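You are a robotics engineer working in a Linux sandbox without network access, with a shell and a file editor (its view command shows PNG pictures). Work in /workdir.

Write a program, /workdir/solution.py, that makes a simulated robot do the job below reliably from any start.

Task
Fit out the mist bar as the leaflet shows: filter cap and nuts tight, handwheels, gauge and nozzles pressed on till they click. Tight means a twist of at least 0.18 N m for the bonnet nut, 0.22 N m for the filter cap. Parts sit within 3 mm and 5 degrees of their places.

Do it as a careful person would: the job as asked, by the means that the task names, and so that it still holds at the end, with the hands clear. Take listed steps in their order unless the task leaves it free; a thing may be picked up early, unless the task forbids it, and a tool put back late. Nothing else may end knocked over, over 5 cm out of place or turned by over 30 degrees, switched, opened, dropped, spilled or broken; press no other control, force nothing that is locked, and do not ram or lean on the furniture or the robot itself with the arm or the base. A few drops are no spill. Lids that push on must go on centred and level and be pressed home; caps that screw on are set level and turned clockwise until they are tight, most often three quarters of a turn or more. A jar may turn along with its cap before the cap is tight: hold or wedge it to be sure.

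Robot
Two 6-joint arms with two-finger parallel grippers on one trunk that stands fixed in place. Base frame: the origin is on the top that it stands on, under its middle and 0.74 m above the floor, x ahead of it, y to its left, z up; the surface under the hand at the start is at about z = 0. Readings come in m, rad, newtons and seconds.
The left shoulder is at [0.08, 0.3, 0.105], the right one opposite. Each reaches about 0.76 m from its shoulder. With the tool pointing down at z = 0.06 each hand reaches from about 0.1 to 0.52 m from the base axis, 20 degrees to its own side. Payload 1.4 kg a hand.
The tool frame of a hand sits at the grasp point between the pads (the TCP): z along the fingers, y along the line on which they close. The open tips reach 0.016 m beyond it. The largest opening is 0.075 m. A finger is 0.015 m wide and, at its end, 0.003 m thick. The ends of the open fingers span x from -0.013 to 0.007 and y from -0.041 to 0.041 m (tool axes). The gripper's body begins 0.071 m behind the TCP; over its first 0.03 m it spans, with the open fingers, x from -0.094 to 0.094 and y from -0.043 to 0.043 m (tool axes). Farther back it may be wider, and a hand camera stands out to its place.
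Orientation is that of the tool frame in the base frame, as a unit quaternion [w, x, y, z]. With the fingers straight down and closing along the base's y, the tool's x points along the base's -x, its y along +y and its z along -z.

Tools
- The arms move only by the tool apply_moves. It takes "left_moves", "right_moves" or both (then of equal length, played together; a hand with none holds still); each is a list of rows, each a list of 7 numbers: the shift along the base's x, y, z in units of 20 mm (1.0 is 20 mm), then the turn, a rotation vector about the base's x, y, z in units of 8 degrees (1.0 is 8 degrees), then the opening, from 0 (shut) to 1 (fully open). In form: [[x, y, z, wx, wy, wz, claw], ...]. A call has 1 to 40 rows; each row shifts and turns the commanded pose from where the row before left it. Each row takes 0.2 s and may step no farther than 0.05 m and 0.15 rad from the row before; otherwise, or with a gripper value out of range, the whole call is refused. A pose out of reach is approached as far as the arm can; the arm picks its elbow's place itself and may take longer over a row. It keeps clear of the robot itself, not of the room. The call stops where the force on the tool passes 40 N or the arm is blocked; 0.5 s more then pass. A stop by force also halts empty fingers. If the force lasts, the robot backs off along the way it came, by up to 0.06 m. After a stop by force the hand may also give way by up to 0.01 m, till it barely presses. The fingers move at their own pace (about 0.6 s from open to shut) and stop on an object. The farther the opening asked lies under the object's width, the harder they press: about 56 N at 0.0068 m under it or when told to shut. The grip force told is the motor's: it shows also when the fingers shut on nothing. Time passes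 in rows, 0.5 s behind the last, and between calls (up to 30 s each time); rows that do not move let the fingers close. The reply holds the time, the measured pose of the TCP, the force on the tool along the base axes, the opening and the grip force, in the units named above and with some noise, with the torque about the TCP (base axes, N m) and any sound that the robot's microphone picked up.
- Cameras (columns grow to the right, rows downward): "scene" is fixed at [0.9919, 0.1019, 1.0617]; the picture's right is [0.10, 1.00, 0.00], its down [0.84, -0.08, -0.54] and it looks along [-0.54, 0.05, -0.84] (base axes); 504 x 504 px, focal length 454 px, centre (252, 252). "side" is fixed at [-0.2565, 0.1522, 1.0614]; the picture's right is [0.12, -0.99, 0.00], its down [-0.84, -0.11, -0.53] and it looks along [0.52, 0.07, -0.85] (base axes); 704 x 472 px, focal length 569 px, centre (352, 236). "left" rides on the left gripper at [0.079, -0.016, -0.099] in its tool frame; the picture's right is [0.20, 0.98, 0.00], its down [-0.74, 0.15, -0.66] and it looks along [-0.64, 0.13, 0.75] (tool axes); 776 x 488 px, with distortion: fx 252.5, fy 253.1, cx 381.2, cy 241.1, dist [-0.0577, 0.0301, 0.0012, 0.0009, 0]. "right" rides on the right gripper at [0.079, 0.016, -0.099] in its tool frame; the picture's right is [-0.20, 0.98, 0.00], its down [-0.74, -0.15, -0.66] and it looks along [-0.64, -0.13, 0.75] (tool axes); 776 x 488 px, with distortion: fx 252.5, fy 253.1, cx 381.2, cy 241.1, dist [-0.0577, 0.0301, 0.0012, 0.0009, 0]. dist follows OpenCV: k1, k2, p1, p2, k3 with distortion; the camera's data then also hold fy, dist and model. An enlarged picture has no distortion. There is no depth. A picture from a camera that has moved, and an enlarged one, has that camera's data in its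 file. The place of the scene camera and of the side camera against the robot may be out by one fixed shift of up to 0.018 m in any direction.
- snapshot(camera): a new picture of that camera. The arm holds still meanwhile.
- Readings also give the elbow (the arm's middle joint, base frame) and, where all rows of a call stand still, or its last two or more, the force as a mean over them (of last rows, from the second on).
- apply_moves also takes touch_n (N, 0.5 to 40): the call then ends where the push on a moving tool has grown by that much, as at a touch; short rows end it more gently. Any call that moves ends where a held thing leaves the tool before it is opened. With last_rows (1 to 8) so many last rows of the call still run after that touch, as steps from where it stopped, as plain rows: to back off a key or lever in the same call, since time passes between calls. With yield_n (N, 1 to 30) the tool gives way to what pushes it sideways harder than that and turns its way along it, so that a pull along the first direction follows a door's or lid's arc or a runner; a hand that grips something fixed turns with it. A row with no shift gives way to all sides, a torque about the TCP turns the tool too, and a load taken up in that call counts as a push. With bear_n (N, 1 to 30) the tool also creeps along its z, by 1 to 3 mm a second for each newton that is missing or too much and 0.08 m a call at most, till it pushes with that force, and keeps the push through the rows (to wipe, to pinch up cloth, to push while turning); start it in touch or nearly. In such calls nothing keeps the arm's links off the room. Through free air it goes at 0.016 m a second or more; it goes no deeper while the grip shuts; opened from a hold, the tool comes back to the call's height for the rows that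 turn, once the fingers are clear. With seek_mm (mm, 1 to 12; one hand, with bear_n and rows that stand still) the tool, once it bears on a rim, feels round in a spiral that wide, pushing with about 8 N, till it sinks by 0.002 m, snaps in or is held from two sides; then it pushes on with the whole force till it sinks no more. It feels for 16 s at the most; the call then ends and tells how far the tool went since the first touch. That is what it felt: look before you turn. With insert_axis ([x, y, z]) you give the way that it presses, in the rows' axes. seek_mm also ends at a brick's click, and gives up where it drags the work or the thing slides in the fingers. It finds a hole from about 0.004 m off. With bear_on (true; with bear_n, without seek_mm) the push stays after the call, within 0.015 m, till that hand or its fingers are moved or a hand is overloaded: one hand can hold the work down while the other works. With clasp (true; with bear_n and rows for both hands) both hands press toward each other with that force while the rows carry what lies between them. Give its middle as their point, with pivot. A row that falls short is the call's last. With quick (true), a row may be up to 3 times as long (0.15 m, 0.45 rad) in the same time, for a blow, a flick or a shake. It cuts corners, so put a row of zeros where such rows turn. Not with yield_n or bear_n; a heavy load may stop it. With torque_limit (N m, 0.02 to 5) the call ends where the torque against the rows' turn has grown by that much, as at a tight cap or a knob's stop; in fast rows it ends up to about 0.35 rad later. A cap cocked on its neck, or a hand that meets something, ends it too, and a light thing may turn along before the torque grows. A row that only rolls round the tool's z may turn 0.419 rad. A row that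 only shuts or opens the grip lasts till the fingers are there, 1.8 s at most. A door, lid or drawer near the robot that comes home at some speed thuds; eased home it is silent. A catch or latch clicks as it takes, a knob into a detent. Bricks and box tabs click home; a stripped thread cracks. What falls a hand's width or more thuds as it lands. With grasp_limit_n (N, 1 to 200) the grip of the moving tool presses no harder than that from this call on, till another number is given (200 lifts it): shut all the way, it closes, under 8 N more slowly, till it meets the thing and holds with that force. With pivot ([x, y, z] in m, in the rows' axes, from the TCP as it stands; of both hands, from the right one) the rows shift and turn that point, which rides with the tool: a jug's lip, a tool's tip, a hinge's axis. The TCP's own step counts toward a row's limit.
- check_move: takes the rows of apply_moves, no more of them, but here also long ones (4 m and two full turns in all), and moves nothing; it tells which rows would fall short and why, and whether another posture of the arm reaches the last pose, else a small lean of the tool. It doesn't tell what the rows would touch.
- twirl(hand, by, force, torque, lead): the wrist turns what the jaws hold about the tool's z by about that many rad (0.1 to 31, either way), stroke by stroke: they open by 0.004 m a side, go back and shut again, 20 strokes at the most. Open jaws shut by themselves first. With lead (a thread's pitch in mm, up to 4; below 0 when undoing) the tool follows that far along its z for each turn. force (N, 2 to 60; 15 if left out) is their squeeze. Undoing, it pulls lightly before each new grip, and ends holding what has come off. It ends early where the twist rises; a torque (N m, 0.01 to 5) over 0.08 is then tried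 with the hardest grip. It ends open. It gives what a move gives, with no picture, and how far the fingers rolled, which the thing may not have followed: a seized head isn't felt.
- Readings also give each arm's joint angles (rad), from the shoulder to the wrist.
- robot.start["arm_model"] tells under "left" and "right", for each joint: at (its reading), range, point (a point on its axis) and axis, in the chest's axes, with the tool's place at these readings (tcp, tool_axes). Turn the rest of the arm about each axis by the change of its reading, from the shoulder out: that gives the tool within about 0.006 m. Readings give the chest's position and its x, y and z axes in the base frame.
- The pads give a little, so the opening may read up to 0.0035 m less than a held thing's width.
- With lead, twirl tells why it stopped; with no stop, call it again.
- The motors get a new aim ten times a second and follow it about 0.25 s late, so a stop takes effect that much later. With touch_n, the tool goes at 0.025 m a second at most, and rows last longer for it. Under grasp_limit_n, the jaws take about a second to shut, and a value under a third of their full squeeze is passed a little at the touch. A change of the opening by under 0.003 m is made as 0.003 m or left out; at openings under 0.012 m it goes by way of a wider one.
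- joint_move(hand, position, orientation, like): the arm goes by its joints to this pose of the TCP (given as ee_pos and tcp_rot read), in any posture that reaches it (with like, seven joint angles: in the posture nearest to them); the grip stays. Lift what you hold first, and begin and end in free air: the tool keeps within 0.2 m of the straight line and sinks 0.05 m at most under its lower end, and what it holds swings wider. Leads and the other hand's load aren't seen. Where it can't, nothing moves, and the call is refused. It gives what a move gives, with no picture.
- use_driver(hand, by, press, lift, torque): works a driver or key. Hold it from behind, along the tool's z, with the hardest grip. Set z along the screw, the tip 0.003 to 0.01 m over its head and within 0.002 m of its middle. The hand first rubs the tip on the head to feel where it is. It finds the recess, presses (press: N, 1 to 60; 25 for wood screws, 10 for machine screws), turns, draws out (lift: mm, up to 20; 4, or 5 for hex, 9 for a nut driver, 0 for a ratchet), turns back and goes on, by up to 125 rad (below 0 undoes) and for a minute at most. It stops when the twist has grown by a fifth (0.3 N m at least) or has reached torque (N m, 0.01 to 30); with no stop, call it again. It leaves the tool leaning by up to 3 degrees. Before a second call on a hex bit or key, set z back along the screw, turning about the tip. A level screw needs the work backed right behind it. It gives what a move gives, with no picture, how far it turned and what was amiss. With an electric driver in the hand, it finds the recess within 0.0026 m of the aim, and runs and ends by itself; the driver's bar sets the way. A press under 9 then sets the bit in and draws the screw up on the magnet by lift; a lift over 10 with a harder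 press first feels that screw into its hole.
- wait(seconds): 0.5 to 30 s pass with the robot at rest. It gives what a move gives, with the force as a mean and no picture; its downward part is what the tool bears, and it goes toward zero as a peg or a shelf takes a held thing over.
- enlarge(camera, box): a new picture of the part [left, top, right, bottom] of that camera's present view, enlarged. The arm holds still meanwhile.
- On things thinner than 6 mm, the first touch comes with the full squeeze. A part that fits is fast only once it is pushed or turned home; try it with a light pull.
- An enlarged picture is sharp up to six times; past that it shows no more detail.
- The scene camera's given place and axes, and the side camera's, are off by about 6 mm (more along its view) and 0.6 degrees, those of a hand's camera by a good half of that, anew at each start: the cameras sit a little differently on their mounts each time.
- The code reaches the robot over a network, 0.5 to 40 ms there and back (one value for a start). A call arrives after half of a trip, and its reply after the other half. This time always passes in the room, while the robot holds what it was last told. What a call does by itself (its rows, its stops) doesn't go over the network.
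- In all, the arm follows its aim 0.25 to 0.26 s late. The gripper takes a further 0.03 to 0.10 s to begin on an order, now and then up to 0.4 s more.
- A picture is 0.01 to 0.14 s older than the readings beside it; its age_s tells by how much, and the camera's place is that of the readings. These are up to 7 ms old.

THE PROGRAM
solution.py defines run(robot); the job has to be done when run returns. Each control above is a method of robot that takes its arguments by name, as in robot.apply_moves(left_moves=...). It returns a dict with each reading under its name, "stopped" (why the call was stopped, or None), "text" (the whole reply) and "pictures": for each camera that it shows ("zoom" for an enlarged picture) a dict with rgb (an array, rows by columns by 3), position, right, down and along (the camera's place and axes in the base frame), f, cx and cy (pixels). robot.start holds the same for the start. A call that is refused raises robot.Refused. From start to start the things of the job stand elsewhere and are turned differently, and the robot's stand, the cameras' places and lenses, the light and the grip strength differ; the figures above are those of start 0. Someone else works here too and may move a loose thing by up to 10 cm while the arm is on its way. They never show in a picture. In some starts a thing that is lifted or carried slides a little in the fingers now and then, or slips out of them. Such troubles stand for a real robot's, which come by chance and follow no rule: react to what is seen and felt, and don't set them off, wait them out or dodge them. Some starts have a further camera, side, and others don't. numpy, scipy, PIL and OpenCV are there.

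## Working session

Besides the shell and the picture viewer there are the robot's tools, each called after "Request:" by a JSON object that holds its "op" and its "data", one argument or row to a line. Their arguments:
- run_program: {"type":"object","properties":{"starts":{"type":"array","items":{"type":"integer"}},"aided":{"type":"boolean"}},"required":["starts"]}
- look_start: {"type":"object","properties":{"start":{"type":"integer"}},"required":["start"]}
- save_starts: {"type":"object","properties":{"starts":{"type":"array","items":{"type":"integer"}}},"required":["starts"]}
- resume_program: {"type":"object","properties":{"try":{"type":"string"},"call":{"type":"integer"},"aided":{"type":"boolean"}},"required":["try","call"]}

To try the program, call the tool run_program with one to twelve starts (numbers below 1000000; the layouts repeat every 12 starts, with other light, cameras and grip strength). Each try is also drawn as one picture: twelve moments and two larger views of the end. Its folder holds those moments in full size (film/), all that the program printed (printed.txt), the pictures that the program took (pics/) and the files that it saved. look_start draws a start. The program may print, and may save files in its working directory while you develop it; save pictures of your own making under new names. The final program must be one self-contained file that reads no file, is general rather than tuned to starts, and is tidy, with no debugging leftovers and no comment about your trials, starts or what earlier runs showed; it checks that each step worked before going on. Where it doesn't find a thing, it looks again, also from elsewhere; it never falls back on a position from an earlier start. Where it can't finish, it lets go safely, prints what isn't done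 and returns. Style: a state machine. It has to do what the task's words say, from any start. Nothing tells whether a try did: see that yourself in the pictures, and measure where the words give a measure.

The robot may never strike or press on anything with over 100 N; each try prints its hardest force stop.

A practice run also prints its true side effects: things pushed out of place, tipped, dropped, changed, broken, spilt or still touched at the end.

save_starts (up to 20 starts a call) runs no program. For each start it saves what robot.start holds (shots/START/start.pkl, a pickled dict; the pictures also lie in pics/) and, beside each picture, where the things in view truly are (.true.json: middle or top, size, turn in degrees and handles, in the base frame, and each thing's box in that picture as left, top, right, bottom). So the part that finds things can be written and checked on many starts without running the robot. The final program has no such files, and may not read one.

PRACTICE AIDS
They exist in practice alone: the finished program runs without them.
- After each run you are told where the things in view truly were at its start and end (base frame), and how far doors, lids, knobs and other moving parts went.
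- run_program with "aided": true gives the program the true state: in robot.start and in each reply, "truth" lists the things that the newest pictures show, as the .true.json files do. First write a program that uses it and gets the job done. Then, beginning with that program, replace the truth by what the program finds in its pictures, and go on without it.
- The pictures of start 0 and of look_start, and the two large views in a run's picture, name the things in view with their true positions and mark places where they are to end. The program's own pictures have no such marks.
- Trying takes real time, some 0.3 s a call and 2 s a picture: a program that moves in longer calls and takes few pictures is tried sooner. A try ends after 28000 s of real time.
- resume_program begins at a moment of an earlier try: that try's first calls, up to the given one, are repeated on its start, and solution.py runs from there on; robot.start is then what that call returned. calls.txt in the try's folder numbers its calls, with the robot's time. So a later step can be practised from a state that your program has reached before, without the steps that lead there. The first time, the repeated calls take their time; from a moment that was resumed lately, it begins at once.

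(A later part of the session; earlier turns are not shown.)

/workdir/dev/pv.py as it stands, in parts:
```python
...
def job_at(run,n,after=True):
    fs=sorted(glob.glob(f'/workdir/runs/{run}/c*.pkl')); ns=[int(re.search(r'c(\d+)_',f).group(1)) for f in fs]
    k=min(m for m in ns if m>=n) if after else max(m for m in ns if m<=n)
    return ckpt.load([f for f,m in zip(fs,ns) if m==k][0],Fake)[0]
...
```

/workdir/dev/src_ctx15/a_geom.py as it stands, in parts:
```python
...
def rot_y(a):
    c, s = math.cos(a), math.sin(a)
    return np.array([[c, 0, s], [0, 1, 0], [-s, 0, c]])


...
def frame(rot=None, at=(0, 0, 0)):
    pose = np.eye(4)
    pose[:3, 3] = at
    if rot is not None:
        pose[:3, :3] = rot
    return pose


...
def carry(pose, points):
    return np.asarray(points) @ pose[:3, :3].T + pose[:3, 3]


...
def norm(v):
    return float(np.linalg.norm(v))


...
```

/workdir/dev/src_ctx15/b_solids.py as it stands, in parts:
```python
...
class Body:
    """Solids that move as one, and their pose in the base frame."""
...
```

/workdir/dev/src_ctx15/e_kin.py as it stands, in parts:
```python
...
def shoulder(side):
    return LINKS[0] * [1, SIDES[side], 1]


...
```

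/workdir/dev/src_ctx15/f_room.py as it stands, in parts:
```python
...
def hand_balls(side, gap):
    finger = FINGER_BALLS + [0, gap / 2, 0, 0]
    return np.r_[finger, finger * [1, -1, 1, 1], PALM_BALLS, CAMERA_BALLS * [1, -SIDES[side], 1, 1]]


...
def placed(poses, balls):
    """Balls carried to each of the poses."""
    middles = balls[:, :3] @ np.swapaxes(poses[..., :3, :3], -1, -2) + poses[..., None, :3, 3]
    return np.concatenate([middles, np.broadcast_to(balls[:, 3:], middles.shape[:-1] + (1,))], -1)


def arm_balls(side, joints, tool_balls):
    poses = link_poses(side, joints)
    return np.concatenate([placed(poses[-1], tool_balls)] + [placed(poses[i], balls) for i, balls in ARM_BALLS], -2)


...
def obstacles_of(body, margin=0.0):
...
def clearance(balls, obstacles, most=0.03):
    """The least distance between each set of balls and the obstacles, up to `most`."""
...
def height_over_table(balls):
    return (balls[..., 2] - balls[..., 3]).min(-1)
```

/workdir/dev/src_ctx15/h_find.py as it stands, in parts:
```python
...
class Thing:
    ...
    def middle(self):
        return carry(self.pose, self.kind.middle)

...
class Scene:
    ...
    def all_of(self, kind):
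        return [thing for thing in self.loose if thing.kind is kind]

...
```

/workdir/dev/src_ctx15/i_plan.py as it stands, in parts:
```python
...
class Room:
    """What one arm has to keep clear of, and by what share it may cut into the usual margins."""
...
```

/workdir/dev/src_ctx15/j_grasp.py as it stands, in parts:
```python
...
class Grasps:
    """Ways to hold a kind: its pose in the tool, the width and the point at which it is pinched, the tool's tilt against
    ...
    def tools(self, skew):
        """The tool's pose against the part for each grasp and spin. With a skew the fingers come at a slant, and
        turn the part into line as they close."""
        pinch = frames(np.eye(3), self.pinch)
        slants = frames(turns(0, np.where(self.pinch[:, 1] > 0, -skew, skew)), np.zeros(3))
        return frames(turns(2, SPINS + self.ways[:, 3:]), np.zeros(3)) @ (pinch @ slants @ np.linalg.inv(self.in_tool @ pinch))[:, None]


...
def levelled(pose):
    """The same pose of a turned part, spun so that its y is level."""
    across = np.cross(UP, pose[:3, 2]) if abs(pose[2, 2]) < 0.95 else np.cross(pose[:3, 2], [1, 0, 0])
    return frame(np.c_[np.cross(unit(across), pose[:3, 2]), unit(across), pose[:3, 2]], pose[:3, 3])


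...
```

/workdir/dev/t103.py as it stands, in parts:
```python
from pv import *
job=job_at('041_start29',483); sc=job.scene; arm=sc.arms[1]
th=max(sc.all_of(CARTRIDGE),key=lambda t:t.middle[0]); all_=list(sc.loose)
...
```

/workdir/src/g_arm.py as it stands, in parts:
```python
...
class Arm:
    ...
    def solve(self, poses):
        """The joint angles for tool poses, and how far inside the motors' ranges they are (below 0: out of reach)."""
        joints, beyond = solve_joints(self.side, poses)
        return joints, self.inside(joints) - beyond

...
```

```bash
cd /workdir && grep -a -v "again cart" runs/043_start29/log.txt | head -90 | cut -c1-200
```

```text
483 t0 > choose
483 t0 MOVE cartridge [826.1 -271.4 29.1] right tilt 78.8 h [0. 0. 56.1] skew 47.1 cost 31.5 table [495.4 -596.4 7.9]
483 t0 > approach
486 t922 > aim
487 t922 seen [-0.4 1.9 -0.1] slip [-0. -0. -0.6] arm off [-0.4 -2.3 -0.2 0.9 -7.3 -4.8]
487 t922 > reach
487 t922    creep [-1.2 2.6 -35.4] [35.5 -2.5] [1370.1 491.4 -215.5 -317.1] [21.7 -59.2 37.8 -5.4]
488 t923    creep [-1.2 2.2 -36.4] [36.5 -2.2] [1369.4 488.4 -211.4 -317.5] [27.8 -56.2 33.7 -9.4]
489 t924    creep [-1.6 2.2 -39.2] [39.3 -2.4] [1370.2 481.6 -209.4 -317.4] [32.3 -49.4 31.7 -13.7]
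490 t925    creep [-2.4 0.9 -42. ] [42.1 -1.6] [1386.2 446.6 -199.4 -326.2] [21.7 -14.4 21.8 -9.4]
491 t926    creep [-2.2 0.2 -36.5] [36.6 -0.8] [1407.7 413.7 -176.1 -333.7] [5.6 18.5 -1.5 -6.2]
492 t928    creep [-2.2 0.2 -36.5] [36.5 -0.8] [1407.8 413.7 -176.3 -334.6] [10.8 18.6 -1.4 -9.6]
493 t929    creep [-1.5 -0.9 -31.1] [31.1 0.6] [1414.7 413.7 -175.2 -341.8] [9.3 18.5 -2.5 -6.8]
494 t930    creep [-1.5 -0.9 -26.7] [26.7 0.6] [1421.8 411.8 -176.1 -341.8] [7.5 20.4 -1.6 -2.4]
495 t931    creep [-1.9 -0.9 -20.7] [20.8 0.4] [1443.2 386. -164.1 -341.6] [-8.5 46.3 -13.5 1.8]
496 t932    creep [0.3 -1.1 -5. ] [4.9 1.2] [1442.8 420.7 -169.2 -341.7] [-2.8 11.5 -8.5 1.8]
497 t933    creep [1.2 -0.2 -1.1] [1. 0.7] [1431. 453.8 -188.2 -340.4] [11.1 -21.6 10.5 4.8]
498 t934    creep [1.3 -0.2 -1.1] [1. 0.7] [1430.2 455.2 -188.5 -340.2] [12.9 -22.9 10.9 9. ]
499 t935    creep [1.2 0.1 -0.9] [0.8 0.5] [1430.4 455.5 -188.3 -338.8] [13.7 -23.3 10.6 12. ]
500 t936    creep [1.2 0.3 -0.9] [0.8 0.3] [1430.6 455.4 -188.4 -338.5] [14.7 -23.2 10.8 11.7]
501 t938    creep [1.2 0.3 -0.9] [0.8 0.3] [1430.6 455.4 -188.4 -338.5] [15.8 -23.2 10.8 11.7]
502 t939    creep [1.1 0.5 -1.2] [1.1 0. ] [1431.3 454. -188.1 -338.7] [16.1 -21.8 10.4 11.8]
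503 t940    creep [0.6 0.6 -4.5] [4.5 -0.1] [1431.2 447.2 -187.9 -339.1] [17.3 -15. 10.2 12.2]
504 t941    creep [0.6 0.6 -4.5] [4.5 -0.1] [1431.1 447.2 -187.9 -338.8] [19.2 -15. 10.2 12. ]
505 t942    creep [0.6 0.6 -4.5] [4.5 -0.1] [1431.3 447.3 -187.9 -338.8] [20.7 -15. 10.2 11.9]
506 t943    creep [0.6 0.6 -4.5] [4.5 -0.1] [1431.5 447.4 -187.8 -338.7] [22.4 -15.2 10.1 11.9]
507 t944    creep [0.9 0.6 -1.7] [1.7 -0.1] [1431.5 455.7 -192.5 -338.1] [24.2 -23.4 14.8 11.2]
508 t946    creep [0.9 0.7 -1.7] [1.6 -0.2] [1431.6 455.7 -192.4 -338. ] [25.2 -23.5 14.7 11.2]
509 t947    creep [0.9 0.8 -1.7] [1.7 -0.3] [1432.2 455. -192.7 -338.2] [25.6 -22.8 15. 11.4]
510 t948    creep [0.9 0.9 -1.7] [1.7 -0.4] [1432.3 454.8 -190.9 -337.8] [26.6 -22.6 13.2 11. ]
511 t949    creep [0.8 0.9 -1.5] [1.5 -0.4] [1433.3 453.7 -192.3 -338.3] [26.7 -21.5 14.7 11.5]
512 t950    creep [-0.4 1. -4.4] [4.5 -0.9] [1442.9 432.7 -190.3 -338.6] [18.2 -0.5 12.6 11.7]
513 t951    creep [-0.4 1.2 -4.4] [4.5 -1.1] [1442.6 432.6 -190.2 -336.8] [20.2 -0.4 12.6 5.6]
514 t952    creep [-0.4 1.2 -4.4] [4.5 -1.1] [1442.7 432.6 -190.3 -338.6] [21.9 -0.4 12.6 3.1]
515 t954    creep [-0.4 1.2 -4.4] [4.5 -1.1] [1442.7 432.6 -190.3 -338.6] [23.7 -0.4 12.6 -1.2]
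516 t955    creep [-0.3 0.9 -4.2] [4.3 -0.8] [1443.1 432.9 -190.1 -340.6] [25.1 -0.7 12.4 -3.6]
517 t956    creep [-0.2 2. -3.2] [3.2 -1.8] [1442.9 435.7 -192.2 -340.6] [27.1 -3.5 14.6 -7.9]
518 t957    creep [0.1 1.8 -3.1] [3.1 -1.5] [1443.1 436. -192. -343.7] [28.1 -3.8 14.4 -9.2]
519 t958    creep [0.1 1.8 -3. ] [3.1 -1.5] [1443.1 436. -192.1 -343.7] [29.4 -3.8 14.4 -13.5]
520 t959    creep [0.1 1.8 -3. ] [3.1 -1.5] [1442.8 435.8 -190.1 -343.8] [30.9 -3.6 12.5 -17.8]
521 t960    creep [0.6 0.2 -2.7] [2.6 0.1] [1450.3 420.6 -180.5 -353.9] [24.7 11.6 2.9 -12. ]
522 t961    creep [0.7 0.2 -2.3] [2.3 0.2] [1451.6 418.3 -178.5 -354.2] [24.5 13.9 0.9 -11.7]
523 t962    creep [0.6 0.2 -2.4] [2.3 0.2] [1452.5 416.8 -178.4 -354.1] [24.7 15.4 0.7 -11.8]
524 t964    creep [0.6 0.2 -2.3] [2.2 0.1] [1452.6 416.9 -178.3 -354. ] [25.6 15.3 0.7 -11.9]
525 t965    creep [0.6 0.2 -2.3] [2.2 0.1] [1452.6 416.9 -178.3 -354. ] [26.7 15.3 0.7 -11.9]
526 t966    creep [0.6 0.2 -2.3] [2.2 0.1] [1452.6 416.9 -178.3 -354. ] [27.8 15.3 0.7 -11.9]
527 t967 down [-0.6 -0.3 2.3] [0.1 -0.7 1. ]
527 t967 > grasp
528 t969 gap 0 width 11.8 force 42 [0.7 0.2 3.2 0.9 -14.2 1.1]
528 t969 > missed
528 t969 MISSED
531 t972 > choose
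531 t972 MOVE cartridge [825.5 -267.8 29. ] right tilt 78.8 h [0. 0. 56.4] skew 42.4 cost 35.8 table [189.3 -157.6 7.9]
531 t972 > approach
534 t978 > aim
535 t978 seen [0.1 -1.8 -0. ] slip [-0. -0. -1.8] arm off [-1.8 2.7 5.8 -1.5 -4.6 5. ]
535 t978 > reach
535 t978    creep [0.2 -2.8 -41.4] [41.3 2.9] [1356.5 471.2 -165.9 -317.7] [26.1 -47.4 20. 5. ]
536 t980    creep [0.2 -2.8 -41.4] [41.3 2.9] [1356.7 471.2 -166.1 -317.7] [31.2 -47.3 20.2 9.6]
537 t981    creep [0.2 -2.4 -41.4] [41.3 2.5] [1357.7 470.5 -166.4 -317.5] [35.6 -46.7 20.5 14.1]
538 t982    creep [-1.1 -1.2 -44. ] [44. 0.8] [1363.4 457.4 -165.7 -309. ] [35.3 -33.6 19.8 9.9]
539 t983    creep [-1.1 -1.2 -44. ] [44. 0.8] [1363.3 457.5 -165.6 -308.9] [40.7 -33.6 19.8 14.3]
540 t984    creep [-1.5 -0. -33.4] [33.5 -0.2] [1378.4 454. -161.8 -300.3] [30.9 -30.2 15.9 10. ]
541 t985    creep [-1.5 -0. -33.2] [33.2 -0.2] [1377.6 455.3 -162.2 -300.1] [37.1 -31.5 16.3 9.8]
542 t986    creep [-1.5 0.8 -30.6] [30.6 -1. ] [1381.9 455.3 -162.6 -301.1] [38.2 -31.5 16.7 10.8]
543 t988    creep [-1.5 0.5 -30.2] [30.3 -0.6] [1382. 455.8 -162.2 -299.5] [43.4 -32. 16.3 4.8]
544 t989    creep [-1.7 0.5 -22.8] [22.8 -0.7] [1397.7 446.2 -162.7 -301.2] [33. -22.4 16.8 2.2]
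545 t990    creep [-1.6 0.3 -22.8] [22.8 -0.5] [1397.3 447. -161.8 -302.3] [38.8 -23.2 15.9 -1.1]
546 t991    creep [1. -0. -6.2] [6.1 0.6] [1398.3 481.6 -166.5 -303. ] [43.1 -57.7 20.6 -0.4]
547 t992    creep [-0. 0.2 -7.6] [7.6 -0. ] [1407.4 464. -166.2 -303.5] [36.5 -40.1 20.3 4.5]
548 t993    creep [0.2 0.2 -3.4] [3.3 -0. ] [1414. 462.6 -166.4 -303.5] [33. -38.7 20.6 4.4]
549 t994    creep [-1.8 0.3 -6.3] [6.4 -0.8] [1440.3 404.8 -141.3 -303.2] [8. 19. -4.6 4.1]
550 t996    creep [-0.3 -0.5 2.4] [-2.4 0.3] [1439.9 423.6 -141.3 -301.6] [11. 0.2 -4.5 -1.8]
551 t997    creep [-0.3 -0.1 2.4] [-2.4 -0.1] [1440.3 423.7 -141.5 -303.3] [9.5 0.2 -4.4 -0.1]
552 t998    creep [-0.1 -0.1 3.5] [-3.5 -0. ] [1438.7 425.9 -141.4 -303.3] [10.1 -2.1 -4.5 -0.1]
553 t999    creep [0.2 -0.1 4.6] [-4.6 0.1] [1436.6 430.7 -141.5 -303. ] [10.8 -6.9 -4.4 -0.3]
554 t1000    creep [-1.6 -0. -6.5] [6.6 -0.4] [1437. 405.4 -138. -303.4] [8.5 18.4 -7.9 0. ]
555 t1001    creep [-1.6 -0.1 -6.5] [6.6 -0.3] [1437.2 405.4 -138. -303.4] [11. 18.4 -7.9 0. ]
556 t1002    creep [-1.6 -0.1 -6.7] [6.8 -0.3] [1438. 405. -138. -303.7] [12.8 18.8 -7.9 0.3]
557 t1004    creep [-1.5 -0.1 -5.3] [5.3 -0.3] [1440.5 405.5 -137.7 -303.8] [13.1 18.4 -8.2 0.5]
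558 t1005    creep [-1.4 -0.2 -4.8] [4.9 -0.2] [1441.2 404.8 -137.9 -304. ] [14.5 19.1 -7.9 0.6]
559 t1006    creep [-1.4 -0.2 -4.5] [4.6 -0.2] [1441.6 405. -137.9 -303.9] [16.1 18.9 -8. 0.5]
560 t1007    creep [-0.9 -0.2 1.1] [-1.1 -0.2] [1446.7 409.4 -138.5 -303.5] [12.9 14.4 -7.3 0.1]
561 t1008    creep [-0.9 -0.1 1.4] [-1.3 -0.2] [1446.8 409.7 -138.3 -301.5] [11.7 14.2 -7.6 -1.9]
562 t1009    creep [-0.9 -0.1 1.4] [-1.3 -0.2] [1446.9 409.5 -138.5 -303.1] [10.5 14.3 -7.4 -0.3]
563 t1010    creep [-0.9 -0.1 1.4] [-1.3 -0.2] [1446.9 409.5 -138.5 -303.1] [9.5 14.3 -7.4 -0.3]
564 t1011    creep [-0.9 -0.1 1.4] [-1.3 -0.2] [1446.7 409.5 -138.5 -303.2] [8.6 14.4 -7.4 -0.2]
565 t1012    creep [-2.1 -0.1 -4.2] [4.3 -0.6] [1455.9 378.5 -127.5 -303.4] [-1.7 45.3 -18.3 0. ]
566 t1014    creep [-2. -0.2 -2. ] [2.1 -0.4] [1459.3 377.1 -126. -301.8] [-3.3 46.7 -19.9 -6. ]
567 t1015    creep [-1.1 -0.4 2.3] [-2.3 -0.1] [1456.8 386.8 -124.2 -301.7] [0.2 37.1 -21.7 -6. ]
```

```bash
cd /workdir/dev && cat ../src/f_room.py | sed -n 1,98p && cat > t107.py <<'E'
"""far cartridge: best elbow angle by skew and pinch height, with what limits it"""
from pv import *
job=job_at('041_start29',483); sc=job.scene; arm=sc.arms[1]
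th=max(sc.all_of(CARTRIDGE),key=lambda t:t.middle[0])
print(norm((th.middle-shoulder('right'))[:2]))
room=Room(sc,arm,[th]); fix=Room(sc,arm,[t for t in sc.loose if t.kind in PARTS]).things
for skew in (-65,-60,-50,-40,-30,30,36,42,48,54,60,65):
    line=[]
    for h in (40,44,48,52):
        best=[]
        G=Grasps.__new__(Grasps); ways=np.array([(t*DEG,h*MM,.0125,s*DEG) for t in np.arange(-180,180,2.) for s in (0,2.5,5,7.5)])
        G.ways=ways; G.pinch=np.outer(ways[:,1],UP); G.in_tool=np.array([frame(rot_y(math.pi+w[0]),(0,0,w[2]))@frame(None,(0,0,-w[1])) for w in ways])
        T=(levelled(th.pose)@G.tools(skew*DEG)).reshape(-1,4,4); W=np.repeat(ways,36,0); q,ins=arm.solve(T); k=np.flatnonzero((ins>0)&(T[:,2,2]<0))
        op=23.6*MM+2*(.0059/math.cos(skew*DEG)+.0065*abs(math.tan(skew*DEG)))-.0118
        hand=hand_balls('right',min(op,.075))
        k=k[height_over_table(placed(T[k],hand))>2.5*MM] if len(k) else k
        if not len(k): line.append('   -        '); continue
        B=arm_balls('right',q[k],hand); c1=clearance(B,fix,.02); c2=clearance(B,room.things,.02)
        f=lambda m:'%3.0f'%(100*q[k][m,2].max()) if m.any() else '  -'
        line.append(f'{f(c1>-1)} {f(c1>2.5*MM)} {f(c2>2.5*MM)} ')
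    print('%4d'%skew,' | '.join(line))
E
python t107.py
```

```text
# ---------------------------------------------------------------- clearance

def balls_along(start, end, radius, last=None):
    """Balls (middle and radius, from mm) that fill a rod or a cone."""
    last = radius if last is None else last
    count = 1 + math.ceil(norm(np.subtract(end, start)) / max(0.55 * (radius + last), 3.5))
    return np.linspace([*start, radius], [*end, last], count) * MM


FINGER_BALLS = np.concatenate([
    balls_along((6.5, 1.5, 14.5), (6.5, 2.5, -5), 1.6, 2.6), balls_along((0, 1.5, 14.5), (-3, 2.5, -5), 1.6, 2.6),
    balls_along((-6.5, 1.5, 14.5), (-23, 2.5, -5), 1.6, 2.6), balls_along((5, 4, -10), (4, 6, -25), 4, 6),
    balls_along((-25, 4, -10), (-36, 6, -25), 4, 6), balls_along((-10, 4, -10), (-16, 6, -25), 4, 6),
    balls_along((2, 9, -35), (0, 15, -54), 9, 14), balls_along((-44, 8, -36), (-88, 8, -60), 8, 7),
    balls_along((-25, 15, -52), (-60, 15, -56), 14, 12), balls_along((6, 27, -60), (-88, 22, -61), 6)])
PALM_BALLS = np.concatenate([
    *(balls_along((x, -34, -80), (x, 34, -80), 14) for x in (-6, -32, -58, -81)),
    balls_along((-44, 0, -105), (-44, 0, -150), 31), balls_along((-80, 0, -100), (-80, 0, -106), 17)])
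CAMERA_BALLS = np.concatenate([balls_along((-5, 4, -119), (72, 15, -112), 7), [[0.086, 0.017, -0.108, 0.016]]])
ARM_BALLS = ((1, balls_along((0, 0, 60), (0, 0, 264), 42)), (2, balls_along((-55, 0, 30), (-60, 0, 245), 36)),
             (3, balls_along((0, 0, 0), (0, 0, 74), 40)))


def hand_balls(side, gap):
    finger = FINGER_BALLS + [0, gap / 2, 0, 0]
    return np.r_[finger, finger * [1, -1, 1, 1], PALM_BALLS, CAMERA_BALLS * [1, -SIDES[side], 1, 1]]


def part_balls(kind):
    """Balls that roughly fill a part."""
    balls = []
    for radius, low, high in kind.solids[0].drums:
        size = np.clip((high - low) / 2, 3 * MM, radius)
        turn = np.arange(10) * math.pi / 5 if radius - size > 1.5 * MM else np.zeros(1)
        for z in np.linspace(min(low + size, (low + high) / 2), max(high - size, (low + high) / 2), math.ceil((high - low) / size / 1.5)):
            out = (radius - size) * (len(turn) > 1)
            balls += [(out * math.cos(a), out * math.sin(a), z, radius - out) for a in turn]
    return np.array(balls)


def placed(poses, balls):
    """Balls carried to each of the poses."""
    middles = balls[:, :3] @ np.swapaxes(poses[..., :3, :3], -1, -2) + poses[..., None, :3, 3]
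    return np.concatenate([middles, np.broadcast_to(balls[:, 3:], middles.shape[:-1] + (1,))], -1)


def arm_balls(side, joints, tool_balls):
    poses = link_poses(side, joints)
    return np.concatenate([placed(poses[-1], tool_balls)] + [placed(poses[i], balls) for i, balls in ARM_BALLS], -2)


class Obstacle:
    """A box (three half sizes) or a drum about its z (radius and half height), with a margin for doubt."""

    def __init__(self, pose, half, margin=0.0):
        self.pose, self.half, self.margin = pose, np.array(half, float), margin
        self.extent = np.abs(pose[:3, :3]) @ self.half[[0, -2, -1]] + margin

    def distance(self, points):
        local = (points - self.pose[:3, 3]) @ self.pose[:3, :3]
        if len(self.half) == 2:
            local = np.c_[np.hypot(local[:, 0], local[:, 1]), local[:, 2]]
        over = np.abs(local) - self.half
        return np.linalg.norm(np.maximum(over, 0), axis=1) + np.minimum(over.max(1), 0) - self.margin


def obstacles_of(body, margin=0.0):
    found = []
    for solid in body.solids:
        pose = body.pose @ solid.pose
        if isinstance(solid, Hull):
            found.append(Obstacle(pose @ frame(None, solid.middle), np.ptp(solid.corners, axis=0) / 2, margin))
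        else:
            found += [Obstacle(pose @ frame(None, (0, 0, (low + high) / 2)), (radius, (high - low) / 2), margin)
                      for radius, low, high in solid.drums]
    return found


def clearance(balls, obstacles, most=0.03):
    """The least distance between each set of balls and the obstacles, up to `most`."""
    flat = balls.reshape(-1, 4)
    least = np.full(len(flat), most)
    low, high = (flat[:, :3] - flat[:, 3:] - most).T.copy(), (flat[:, :3] + flat[:, 3:] + most).T.copy()
    lowest, highest = low.min(1), high.max(1)
    for obstacle in obstacles:
        a, b = obstacle.pose[:3, 3] - obstacle.extent, obstacle.pose[:3, 3] + obstacle.extent
        if (b < lowest).any() or (a > highest).any():
            continue
        near = np.flatnonzero((low[0] < b[0]) & (high[0] > a[0]) & (low[1] < b[1]) & (high[1] > a[1]) & (low[2] < b[2]))
        if len(near):
            least[near] = np.minimum(least[near], obstacle.distance(flat[near, :3]) - flat[near, 3])
    return least.reshape(balls.shape[:-1]).min(-1)


def height_over_table(balls):
    return (balls[..., 2] - balls[..., 3]).min(-1)
0.7666262755907745
 -65  57  53   -  |  65  58   -  |  72  65   -  |  78  67   - 
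 -60  65  47   -  |  72  46   -  |  75  44  44  |  77  43  43 
 -50    -         |  51   -   -  |  56   -   -  |  60   -   - 
 -40    -         |    -         |    -         |    -        
 -30    -         |    -         |    -         |    -        
  30    -         |    -         |    -         |  42   -   - 
  36    -         |  46   -   -  |  55   -   -  |  61   -   - 
  42  59   -   -  |  68   -   -  |  72   -   -  |  75   -   - 
  48  73   -   -  |  76   -   -  |  78   -   -  |  82   -   - 
  54  74   -   -  |  80   -   -  |  84   -   -  |  86   -   - 
  60  65   -   -  |  74   -   -  |  79   -   -  |  83   -   - 
  65  57   -   -  |  64   -   -  |  72   -   -  |  78  42   - 
```

```bash
cd /workdir/dev && sed -n 1,50p ../src/i_plan.py && cat > t108.py <<'E'
"""far cartridge: clearance to each neighbour"""
from pv import *
job=job_at('041_start29',483); sc=job.scene; arm=sc.arms[1]
th=max(sc.all_of(CARTRIDGE),key=lambda t:t.middle[0])
near=[t for t in sc.loose if t is not th and norm(t.middle-th.middle)<.4]
for t in near: print(t.kind.name,(t.middle*1e3).round(),t.blur, t.sightings)
L=sc.all_of(LEAFLET)[0]; print('corners',(carry(L.pose,[(-.208,0,0),(.208,0,0)])*1e3).round())
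for skew in (-65,-60,-55,-50,36,42,48,54):
    for h in (44,48):
        G=Grasps.__new__(Grasps); ways=np.array([(t*DEG,h*MM,.0125,s*DEG) for t in np.arange(-180,180,2.) for s in (0,2.5,5,7.5)])
        G.ways=ways; G.pinch=np.outer(ways[:,1],UP); G.in_tool=np.array([frame(rot_y(math.pi+w[0]),(0,0,w[2]))@frame(None,(0,0,-w[1])) for w in ways])
        T=(levelled(th.pose)@G.tools(skew*DEG)).reshape(-1,4,4); q,ins=arm.solve(T); k=np.flatnonzero((ins>0)&(T[:,2,2]<0))
        op=min(23.6*MM+2*(.0059/math.cos(skew*DEG)+.0065*abs(math.tan(skew*DEG)))-.0118,.075)
        hand=hand_balls('right',op)
        k=k[height_over_table(placed(T[k],hand))>2.5*MM] if len(k) else k
        if not len(k): continue
        B=arm_balls('right',q[k],hand); C=np.array([clearance(B,obstacles_of(Body(t.kind.solids,t.pose)),.03) for t in near]); fx=np.array([t.kind in FIXTURES for t in near])
        i=np.argmax(np.minimum(C[fx].min(0),.008)+.01*q[k,2])
        print(skew,h,'q',q[k[i]].round(2),'cam',(carry(T[k[i]],(.086,.017,-.108))*1e3).round(),[(t.kind.name[-7:],round(c*1e3,1)) for t,c in zip(near,C[:,i]) if c<.012])
E
python t108.py
```

```text
# ---------------------------------------------------------------- routes

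PARKED = np.array([0, -0.72, 1.85, 1.44, 0, 0])
STAND_GUARD = obstacles_of(Body(STAND[:2], np.eye(4)), 3 * MM) + obstacles_of(Body(STAND[2:], np.eye(4)), 0.014)


def foot_guard(side):
    """The room round an arm's foot that the robot keeps its hands out of."""
    foot = frame(None, shoulder(side) * [1, 1, 0])
    return [Obstacle(foot, (0.031, 0.108, 0.053)), Obstacle(foot, (0.037, 0.101, 0.02), 3 * MM), Obstacle(foot, (0, 0.093), 0.058)]


class Room:
    """What one arm has to keep clear of, and by what share it may cut into the usual margins."""

    def __init__(self, scene, arm, leave_out=(), slack=0.0):
        self.scene, self.arm, self.side, self.slack = scene, arm, arm.side, slack
        other = scene.other(arm)
        links = link_poses(other.side, other.joints)
        bodies = [Body(PALM + WRIST + fingers(OPEN), links[-1])] + [Body(solids, links[i]) for i, solids in LIMBS]
        self.robot = [obstacle for body in bodies for obstacle in obstacles_of(body, 0.03)] + STAND_GUARD + foot_guard(other.side)
        self.foot = foot_guard(arm.side)
        bar = scene.bar
        self.things = obstacles_of(Body(BAR, bar)) + obstacles_of(Body(HOSE + WALL, bar), 3 * MM)
        for thing in scene.fitted:
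            self.things += [] if thing in leave_out else obstacles_of(Body(thing.solids, bar @ thing.pose))
        for thing in scene.loose:
            self.things += [] if thing in leave_out else obstacles_of(thing, 0.6 * thing.blur + 2 * MM * (thing.kind is LEAFLET))
        if not scene.all_of(LEAFLET):
            self.things += obstacles_of(Body(LEAFLET.solids, bar @ at_mm(40, 150)), 0.04) + obstacles_of(Body(LEAFLET.solids, bar @ at_mm(40, 220)), 0.06)

    def from_robot(self, joints, tool_balls):
        """The clearance between the hand and the rest of the robot, which goes by its readings."""
        joints = joints - self.arm.bias(0)
        links = link_poses(self.side, joints)
        hand = placed(links[-1], tool_balls)
        local = (hand[..., :3] - links[1][..., None, :3, 3]) @ links[1][..., :3, :3]
        local[..., 2] -= np.clip(local[..., 2], 0, 0.26)
        own = (np.linalg.norm(local + [7 * MM, 0, 0], axis=-1) - hand[..., 3] - 0.047).min(-1)
        return np.minimum(own, np.minimum(clearance(hand, self.foot, 0.05), clearance(arm_balls(self.side, joints, tool_balls), self.robot, 0.05)))

    def clear(self, joints, tool_balls):
        """The clearance of each set of joint angles from things, and its height over the table."""
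        balls = arm_balls(self.side, joints, tool_balls)
        return (np.minimum(clearance(balls, self.things), self.from_robot(joints, tool_balls) + 8 * MM),
                height_over_table(balls[..., :len(tool_balls), :]) - self.scene.floor)

    def tool_balls(self):
big rack [ 694. -396.   12.] 0.002267213718667165 15
orange nozzle [ 750. -296.    9.] 0.0019693268043165925 9
orange nozzle [ 649. -530.    9.] 0.002396707858540408 6
leaflet [609. -17. 135.] 0.0062578978105609145 1
corners [[ 409.   79.    0.]
 [ 698. -220.   -0.]]
-65 44 q [ 0.03  1.33  0.6   0.07 -0.26 -1.85] cam [ 747. -389.   89.] [(' nozzle', np.float64(-4.2)), ('leaflet', np.float64(8.0))]
-65 48 q [ 0.04  1.31  0.65  0.02 -0.23 -1.87] cam [ 745. -387.   95.] [(' nozzle', np.float64(-2.8)), ('leaflet', np.float64(8.4))]
-60 44 q [ 0.04  1.37  0.47  0.21 -0.2  -1.93] cam [ 748. -384.  103.] [(' nozzle', np.float64(1.5)), ('leaflet', np.float64(7.9))]
-60 48 q [ 0.04  1.37  0.45  0.22 -0.2  -1.93] cam [ 748. -384.  107.] [(' nozzle', np.float64(4.9)), ('leaflet', np.float64(7.9))]
-55 44 q [ 0.04  1.39  0.43  0.1  -0.19 -1.13] cam [ 714. -368.   31.] [('ig rack', np.float64(-8.6)), (' nozzle', np.float64(10.8)), ('leaflet', np.float64(0.5))]
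-55 48 q [ 0.04  1.39  0.42  0.12 -0.19 -1.13] cam [ 714. -368.   35.] [('ig rack', np.float64(-4.6)), ('leaflet', np.float64(-0.6))]
-50 44 q [ 0.04  1.39  0.43  0.09 -0.18 -1.01] cam [ 709. -361.   22.] [('ig rack', np.float64(-17.6)), ('leaflet', np.float64(3.0))]
-50 48 q [ 0.04  1.39  0.41  0.1  -0.18 -1.01] cam [ 709. -361.   26.] [('ig rack', np.float64(-13.6)), ('leaflet', np.float64(2.9))]
36 44 q [0.04 1.38 0.46 0.02 0.17 0.71] cam [ 705. -188.   22.] [('leaflet', np.float64(-7.9))]
36 48 q [ 0.06  1.35  0.52 -0.04  0.26  0.72] cam [ 711. -180.   22.] [('leaflet', np.float64(-6.4))]
42 44 q [-0.04  1.41  0.48 -0.11 -0.18  0.71] cam [ 689. -220.   19.] [(' nozzle', np.float64(6.6)), ('leaflet', np.float64(-4.5))]
42 48 q [-0.05  1.4   0.5  -0.15 -0.21  0.71] cam [ 688. -222.   19.] [(' nozzle', np.float64(9.4)), ('leaflet', np.float64(-2.4))]
48 44 q [-0.06  1.42  0.51 -0.19 -0.24  0.81] cam [ 688. -220.   20.] [(' nozzle', np.float64(0.8)), ('leaflet', np.float64(-3.4))]
48 48 q [-0.06  1.42  0.52 -0.22 -0.26  0.81] cam [ 688. -222.   21.] [(' nozzle', np.float64(3.6)), ('leaflet', np.float64(-1.3))]
54 44 q [-0.07  1.44  0.51 -0.23 -0.26  0.92] cam [ 688. -217.   26.] [(' nozzle', np.float64(-4.6)), ('leaflet', np.float64(-1.9))]
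54 48 q [-0.08  1.45  0.5  -0.28 -0.3   0.91] cam [ 688. -222.   24.] [(' nozzle', np.float64(-2.4)), ('leaflet', np.float64(0.3))]
```

```bash
cd /workdir/dev && grep -n "def see_held" -A48 ../src/h_find.py | cut -c1-220; sed -n 50,106p ../src/i_plan.py
```

```text
209:    def see_held(self, view, slant):
210-        """Fits the held part, which may be out of line with the pads by about a slant, to a view. Tells whether that worked,
211-        or else whether its hues plainly show it to be where it was."""
212-        arm, held = view.arm, view.arm.held
213-        tool = view.pose @ inverse(arm.camera_in_tool())
214-        others = self.robot_in(view)[:-1] + self.fixed(self.bar) + self.loose
215-        pose, pinch = tool @ held.in_tool, tool @ frame(None, (0, 0, 0.009))
216-        fits = [Fit(view, Body(held.solids, pose), others, doubt_about(pinch, pose, np.array([1.5, 0.5, 1.5]) * MM, np.array([1, 4, 1]) * DEG), 3 * MM)]
217-        plain = False
218-        if fits[0].match < 0.6:
219-            backdrop, doubt = Backdrop(view, others), doubt_about(pinch, pose, np.array([6, 0.7, 6]) * MM, [slant, 14 * DEG, slant])
220-            fits += [Fit(view, Body(held.solids, pose), others, doubt, 4 * MM, guess) for guess in backdrop.likely(held.kind.skin, pose, doubt)]
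221-            agrees = backdrop.rate(held.kind.skin, np.array([fit.pose for fit in fits] + [pose]))[1]
222-            for fit, agree in zip(fits, agrees):
223-                fit.match *= agrees.max() < 0.75 or agree > agrees.max() - 0.15
224-            plain = agrees[-1] > 0.9
225-        fit = max(fits, key=lambda fit: (fit.match + 0.06 * (fit is fits[0])) * fit.points ** 0.3)
226-        note('held', fits.index(fit) + 1, round(fit.match, 2), round(fit.points), step_between(held.in_tool, inverse(tool) @ fit.pose) * 1e3, plain)  #D
227-        shot(view, 'held', [Body(held.solids, fit.pose)], others)  #D
228-        sound = fit.match > 0.45 and fit.points > 15
229-        if sound:
230-            held.in_tool = inverse(tool) @ fit.pose
231-        return sound or plain
232-
233-    def see_fitted(self, view, thing):
234-        """Measures a part that has been let go on its seat. Tells whether it is there."""
235-        others = self.robot_in(view) + self.fixed(self.bar)
236-        fits, guesses = [], [(shifted(thing.pose, higher * MM * UP), 1 + higher / 2) for higher in (0, 6, 14)]
237-        if thing.kind is RING:
238-            guesses[1:] = [(thing.pose @ frame(rot_z(spin)) @ frame(rot_x(18 * DEG), (0, -1.3 * MM, 0.011)), 6) for spin in SPINS[::3]]
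239-        for pose, tilt in guesses:
240-            fits.append(Fit(view, Body(thing.solids, pose), others, doubt_of(np.array([0.8, 0.8, 4]) * MM, tilt * DEG), 4 * MM))
241-            note('fitted', tilt, fits[-1].match, fits[-1].points, step_between(thing.pose, fits[-1].pose) * 1e3)  #D
242-            if fits[-1].match > 0.7:
243-                break
244-        fit = max(fits, key=lambda fit: fit.match * fit.points ** 0.3)
245-        shot(view, 'fitted', [Body(thing.solids, fit.pose)], others)  #D
246-        if fit.match > 0.45 and fit.points > 12:
247-            thing.pose = fit.pose
248-        return thing.pose is fit.pose
249-
250-    def notice(self, view, groups=(FIXTURES, PARTS), sure=None):
251-        """Follows up the known loose things in a picture, but for one that is sure, and looks for new ones."""
252-        fixed = self.robot_in(view) + self.fixed(self.bar)
253-        backdrop = Backdrop(view, fixed)
254-        for kinds in groups:
255-            known = [thing for thing in self.loose if thing.kind in kinds]
256-            for thing in sorted(known, key=lambda thing: norm(thing.middle - view.pose[:3, 3])):
257-                if thing is sure or self.follow_up(backdrop, thing, fixed):
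    def tool_balls(self):
        arm = self.arm
        balls = hand_balls(self.side, max(arm.gap, arm.opening))
        return np.r_[balls, placed(arm.held.in_tool, part_balls(arm.held.kind))] if arm.held else balls

    def route(self, start, goal):
        """Joint angles to pass on a free way between two sets of them, or None."""
        balls, chance = self.tool_balls(), np.random.default_rng(0)
        ends = np.array([start, goal])
        spare, places = np.minimum(*self.clear(ends, balls)), tool_pose(self.side, ends)[:, :3, 3]

        def free(a, b, widening):
            joints = np.linspace(a, b, 2 + int(np.abs(b - a) @ [40, 40, 35, 20, 15, 10]))
            away = np.linalg.norm(tool_pose(self.side, joints)[:, None, :3, 3] - places, axis=-1)
            needed = np.minimum((spare - 1.5 * MM + widening * np.maximum(away - 0.01, 0)).min(1), 0.022)
            return (np.minimum(*self.clear(joints, balls)) > needed).all()

        def way_out(end, attempt):
            if attempt == 0:
                return self.arm.solve(self.arm.raised(tool_pose(self.side, end), 0.06))[0]
            if attempt < 5:
                return end - [0, 0.12 * attempt, 0, 0, 0, 0]
            return (end + (PARKED - end) * [0, 1, 1, 1, 1, 1] * chance.uniform(0, 0.9)
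                    + chance.normal([0, -0.1, -0.15, 0, 0, 0], [0.2, 0.15, 0.3, 0.2, 0.2, 0.3]))

        if free(start, goal, 0.17):
            return [goal]
        exits = [[[start]], [[goal]]]
        for widening, attempt in itertools.product((0.17, 0.08, 0.02), range(40)):
            for found, others in zip(exits, exits[::-1]):
                stem = found[min(attempt % 2, len(found) - 1)]
                way = stem + [np.clip(way_out(stem[-1], attempt), LOWEST + 0.08, HIGHEST - 0.08)]
                if free(*way[-2:], widening):
                    found.append(way)
                    for other in others[:1] + others[1:][-3:]:
                        if free(way[-1], other[-1], widening):
                            return (way + other[::-1] if found is exits[0] else other + way[::-1])[1:]
        return None

    def permits(self, *legs):
        """Tells whether the arm may follow some legs. Near its own body the robot is asked."""
        return self.from_robot(self.arm.rows_of(legs), self.tool_balls()).min() > 0.03 or self.arm.reaches(*legs)

    def travel(self, goal, onward=(), **options):
        """Takes the arm to joint angles by a free way, if it may go on from there along some legs. Tells whether it got there."""
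        legs = [(via, FAST) for via in self.route(self.arm.joints, goal) or ()]
        return bool(legs) and self.permits(*legs, *onward) and self.arm.follow(*legs, **options)

    def outlooks(self, chance, count=400):
        """Postures, high and clear of everything, from which the hand may look at the table."""
        joints = chance.uniform([-1.7, -0.6, 0.6, 0.6, -0.7, -1.9], [1.7, 1.0, 2.3, 1.45, 0.7, 1.9], (count, 6))
        joints = joints[tool_pose(self.side, joints)[:, 2, 2] < -0.45]
        beside, height = self.clear(joints, self.tool_balls())
        return joints[(beside > 0.028) & (height > 0.025) & (height + self.scene.floor > 0.1)]

    def camera_view(self, joints):
        return View(self.arm.lens, tool_pose(self.side, joints) @ self.arm.camera_in_tool())
```

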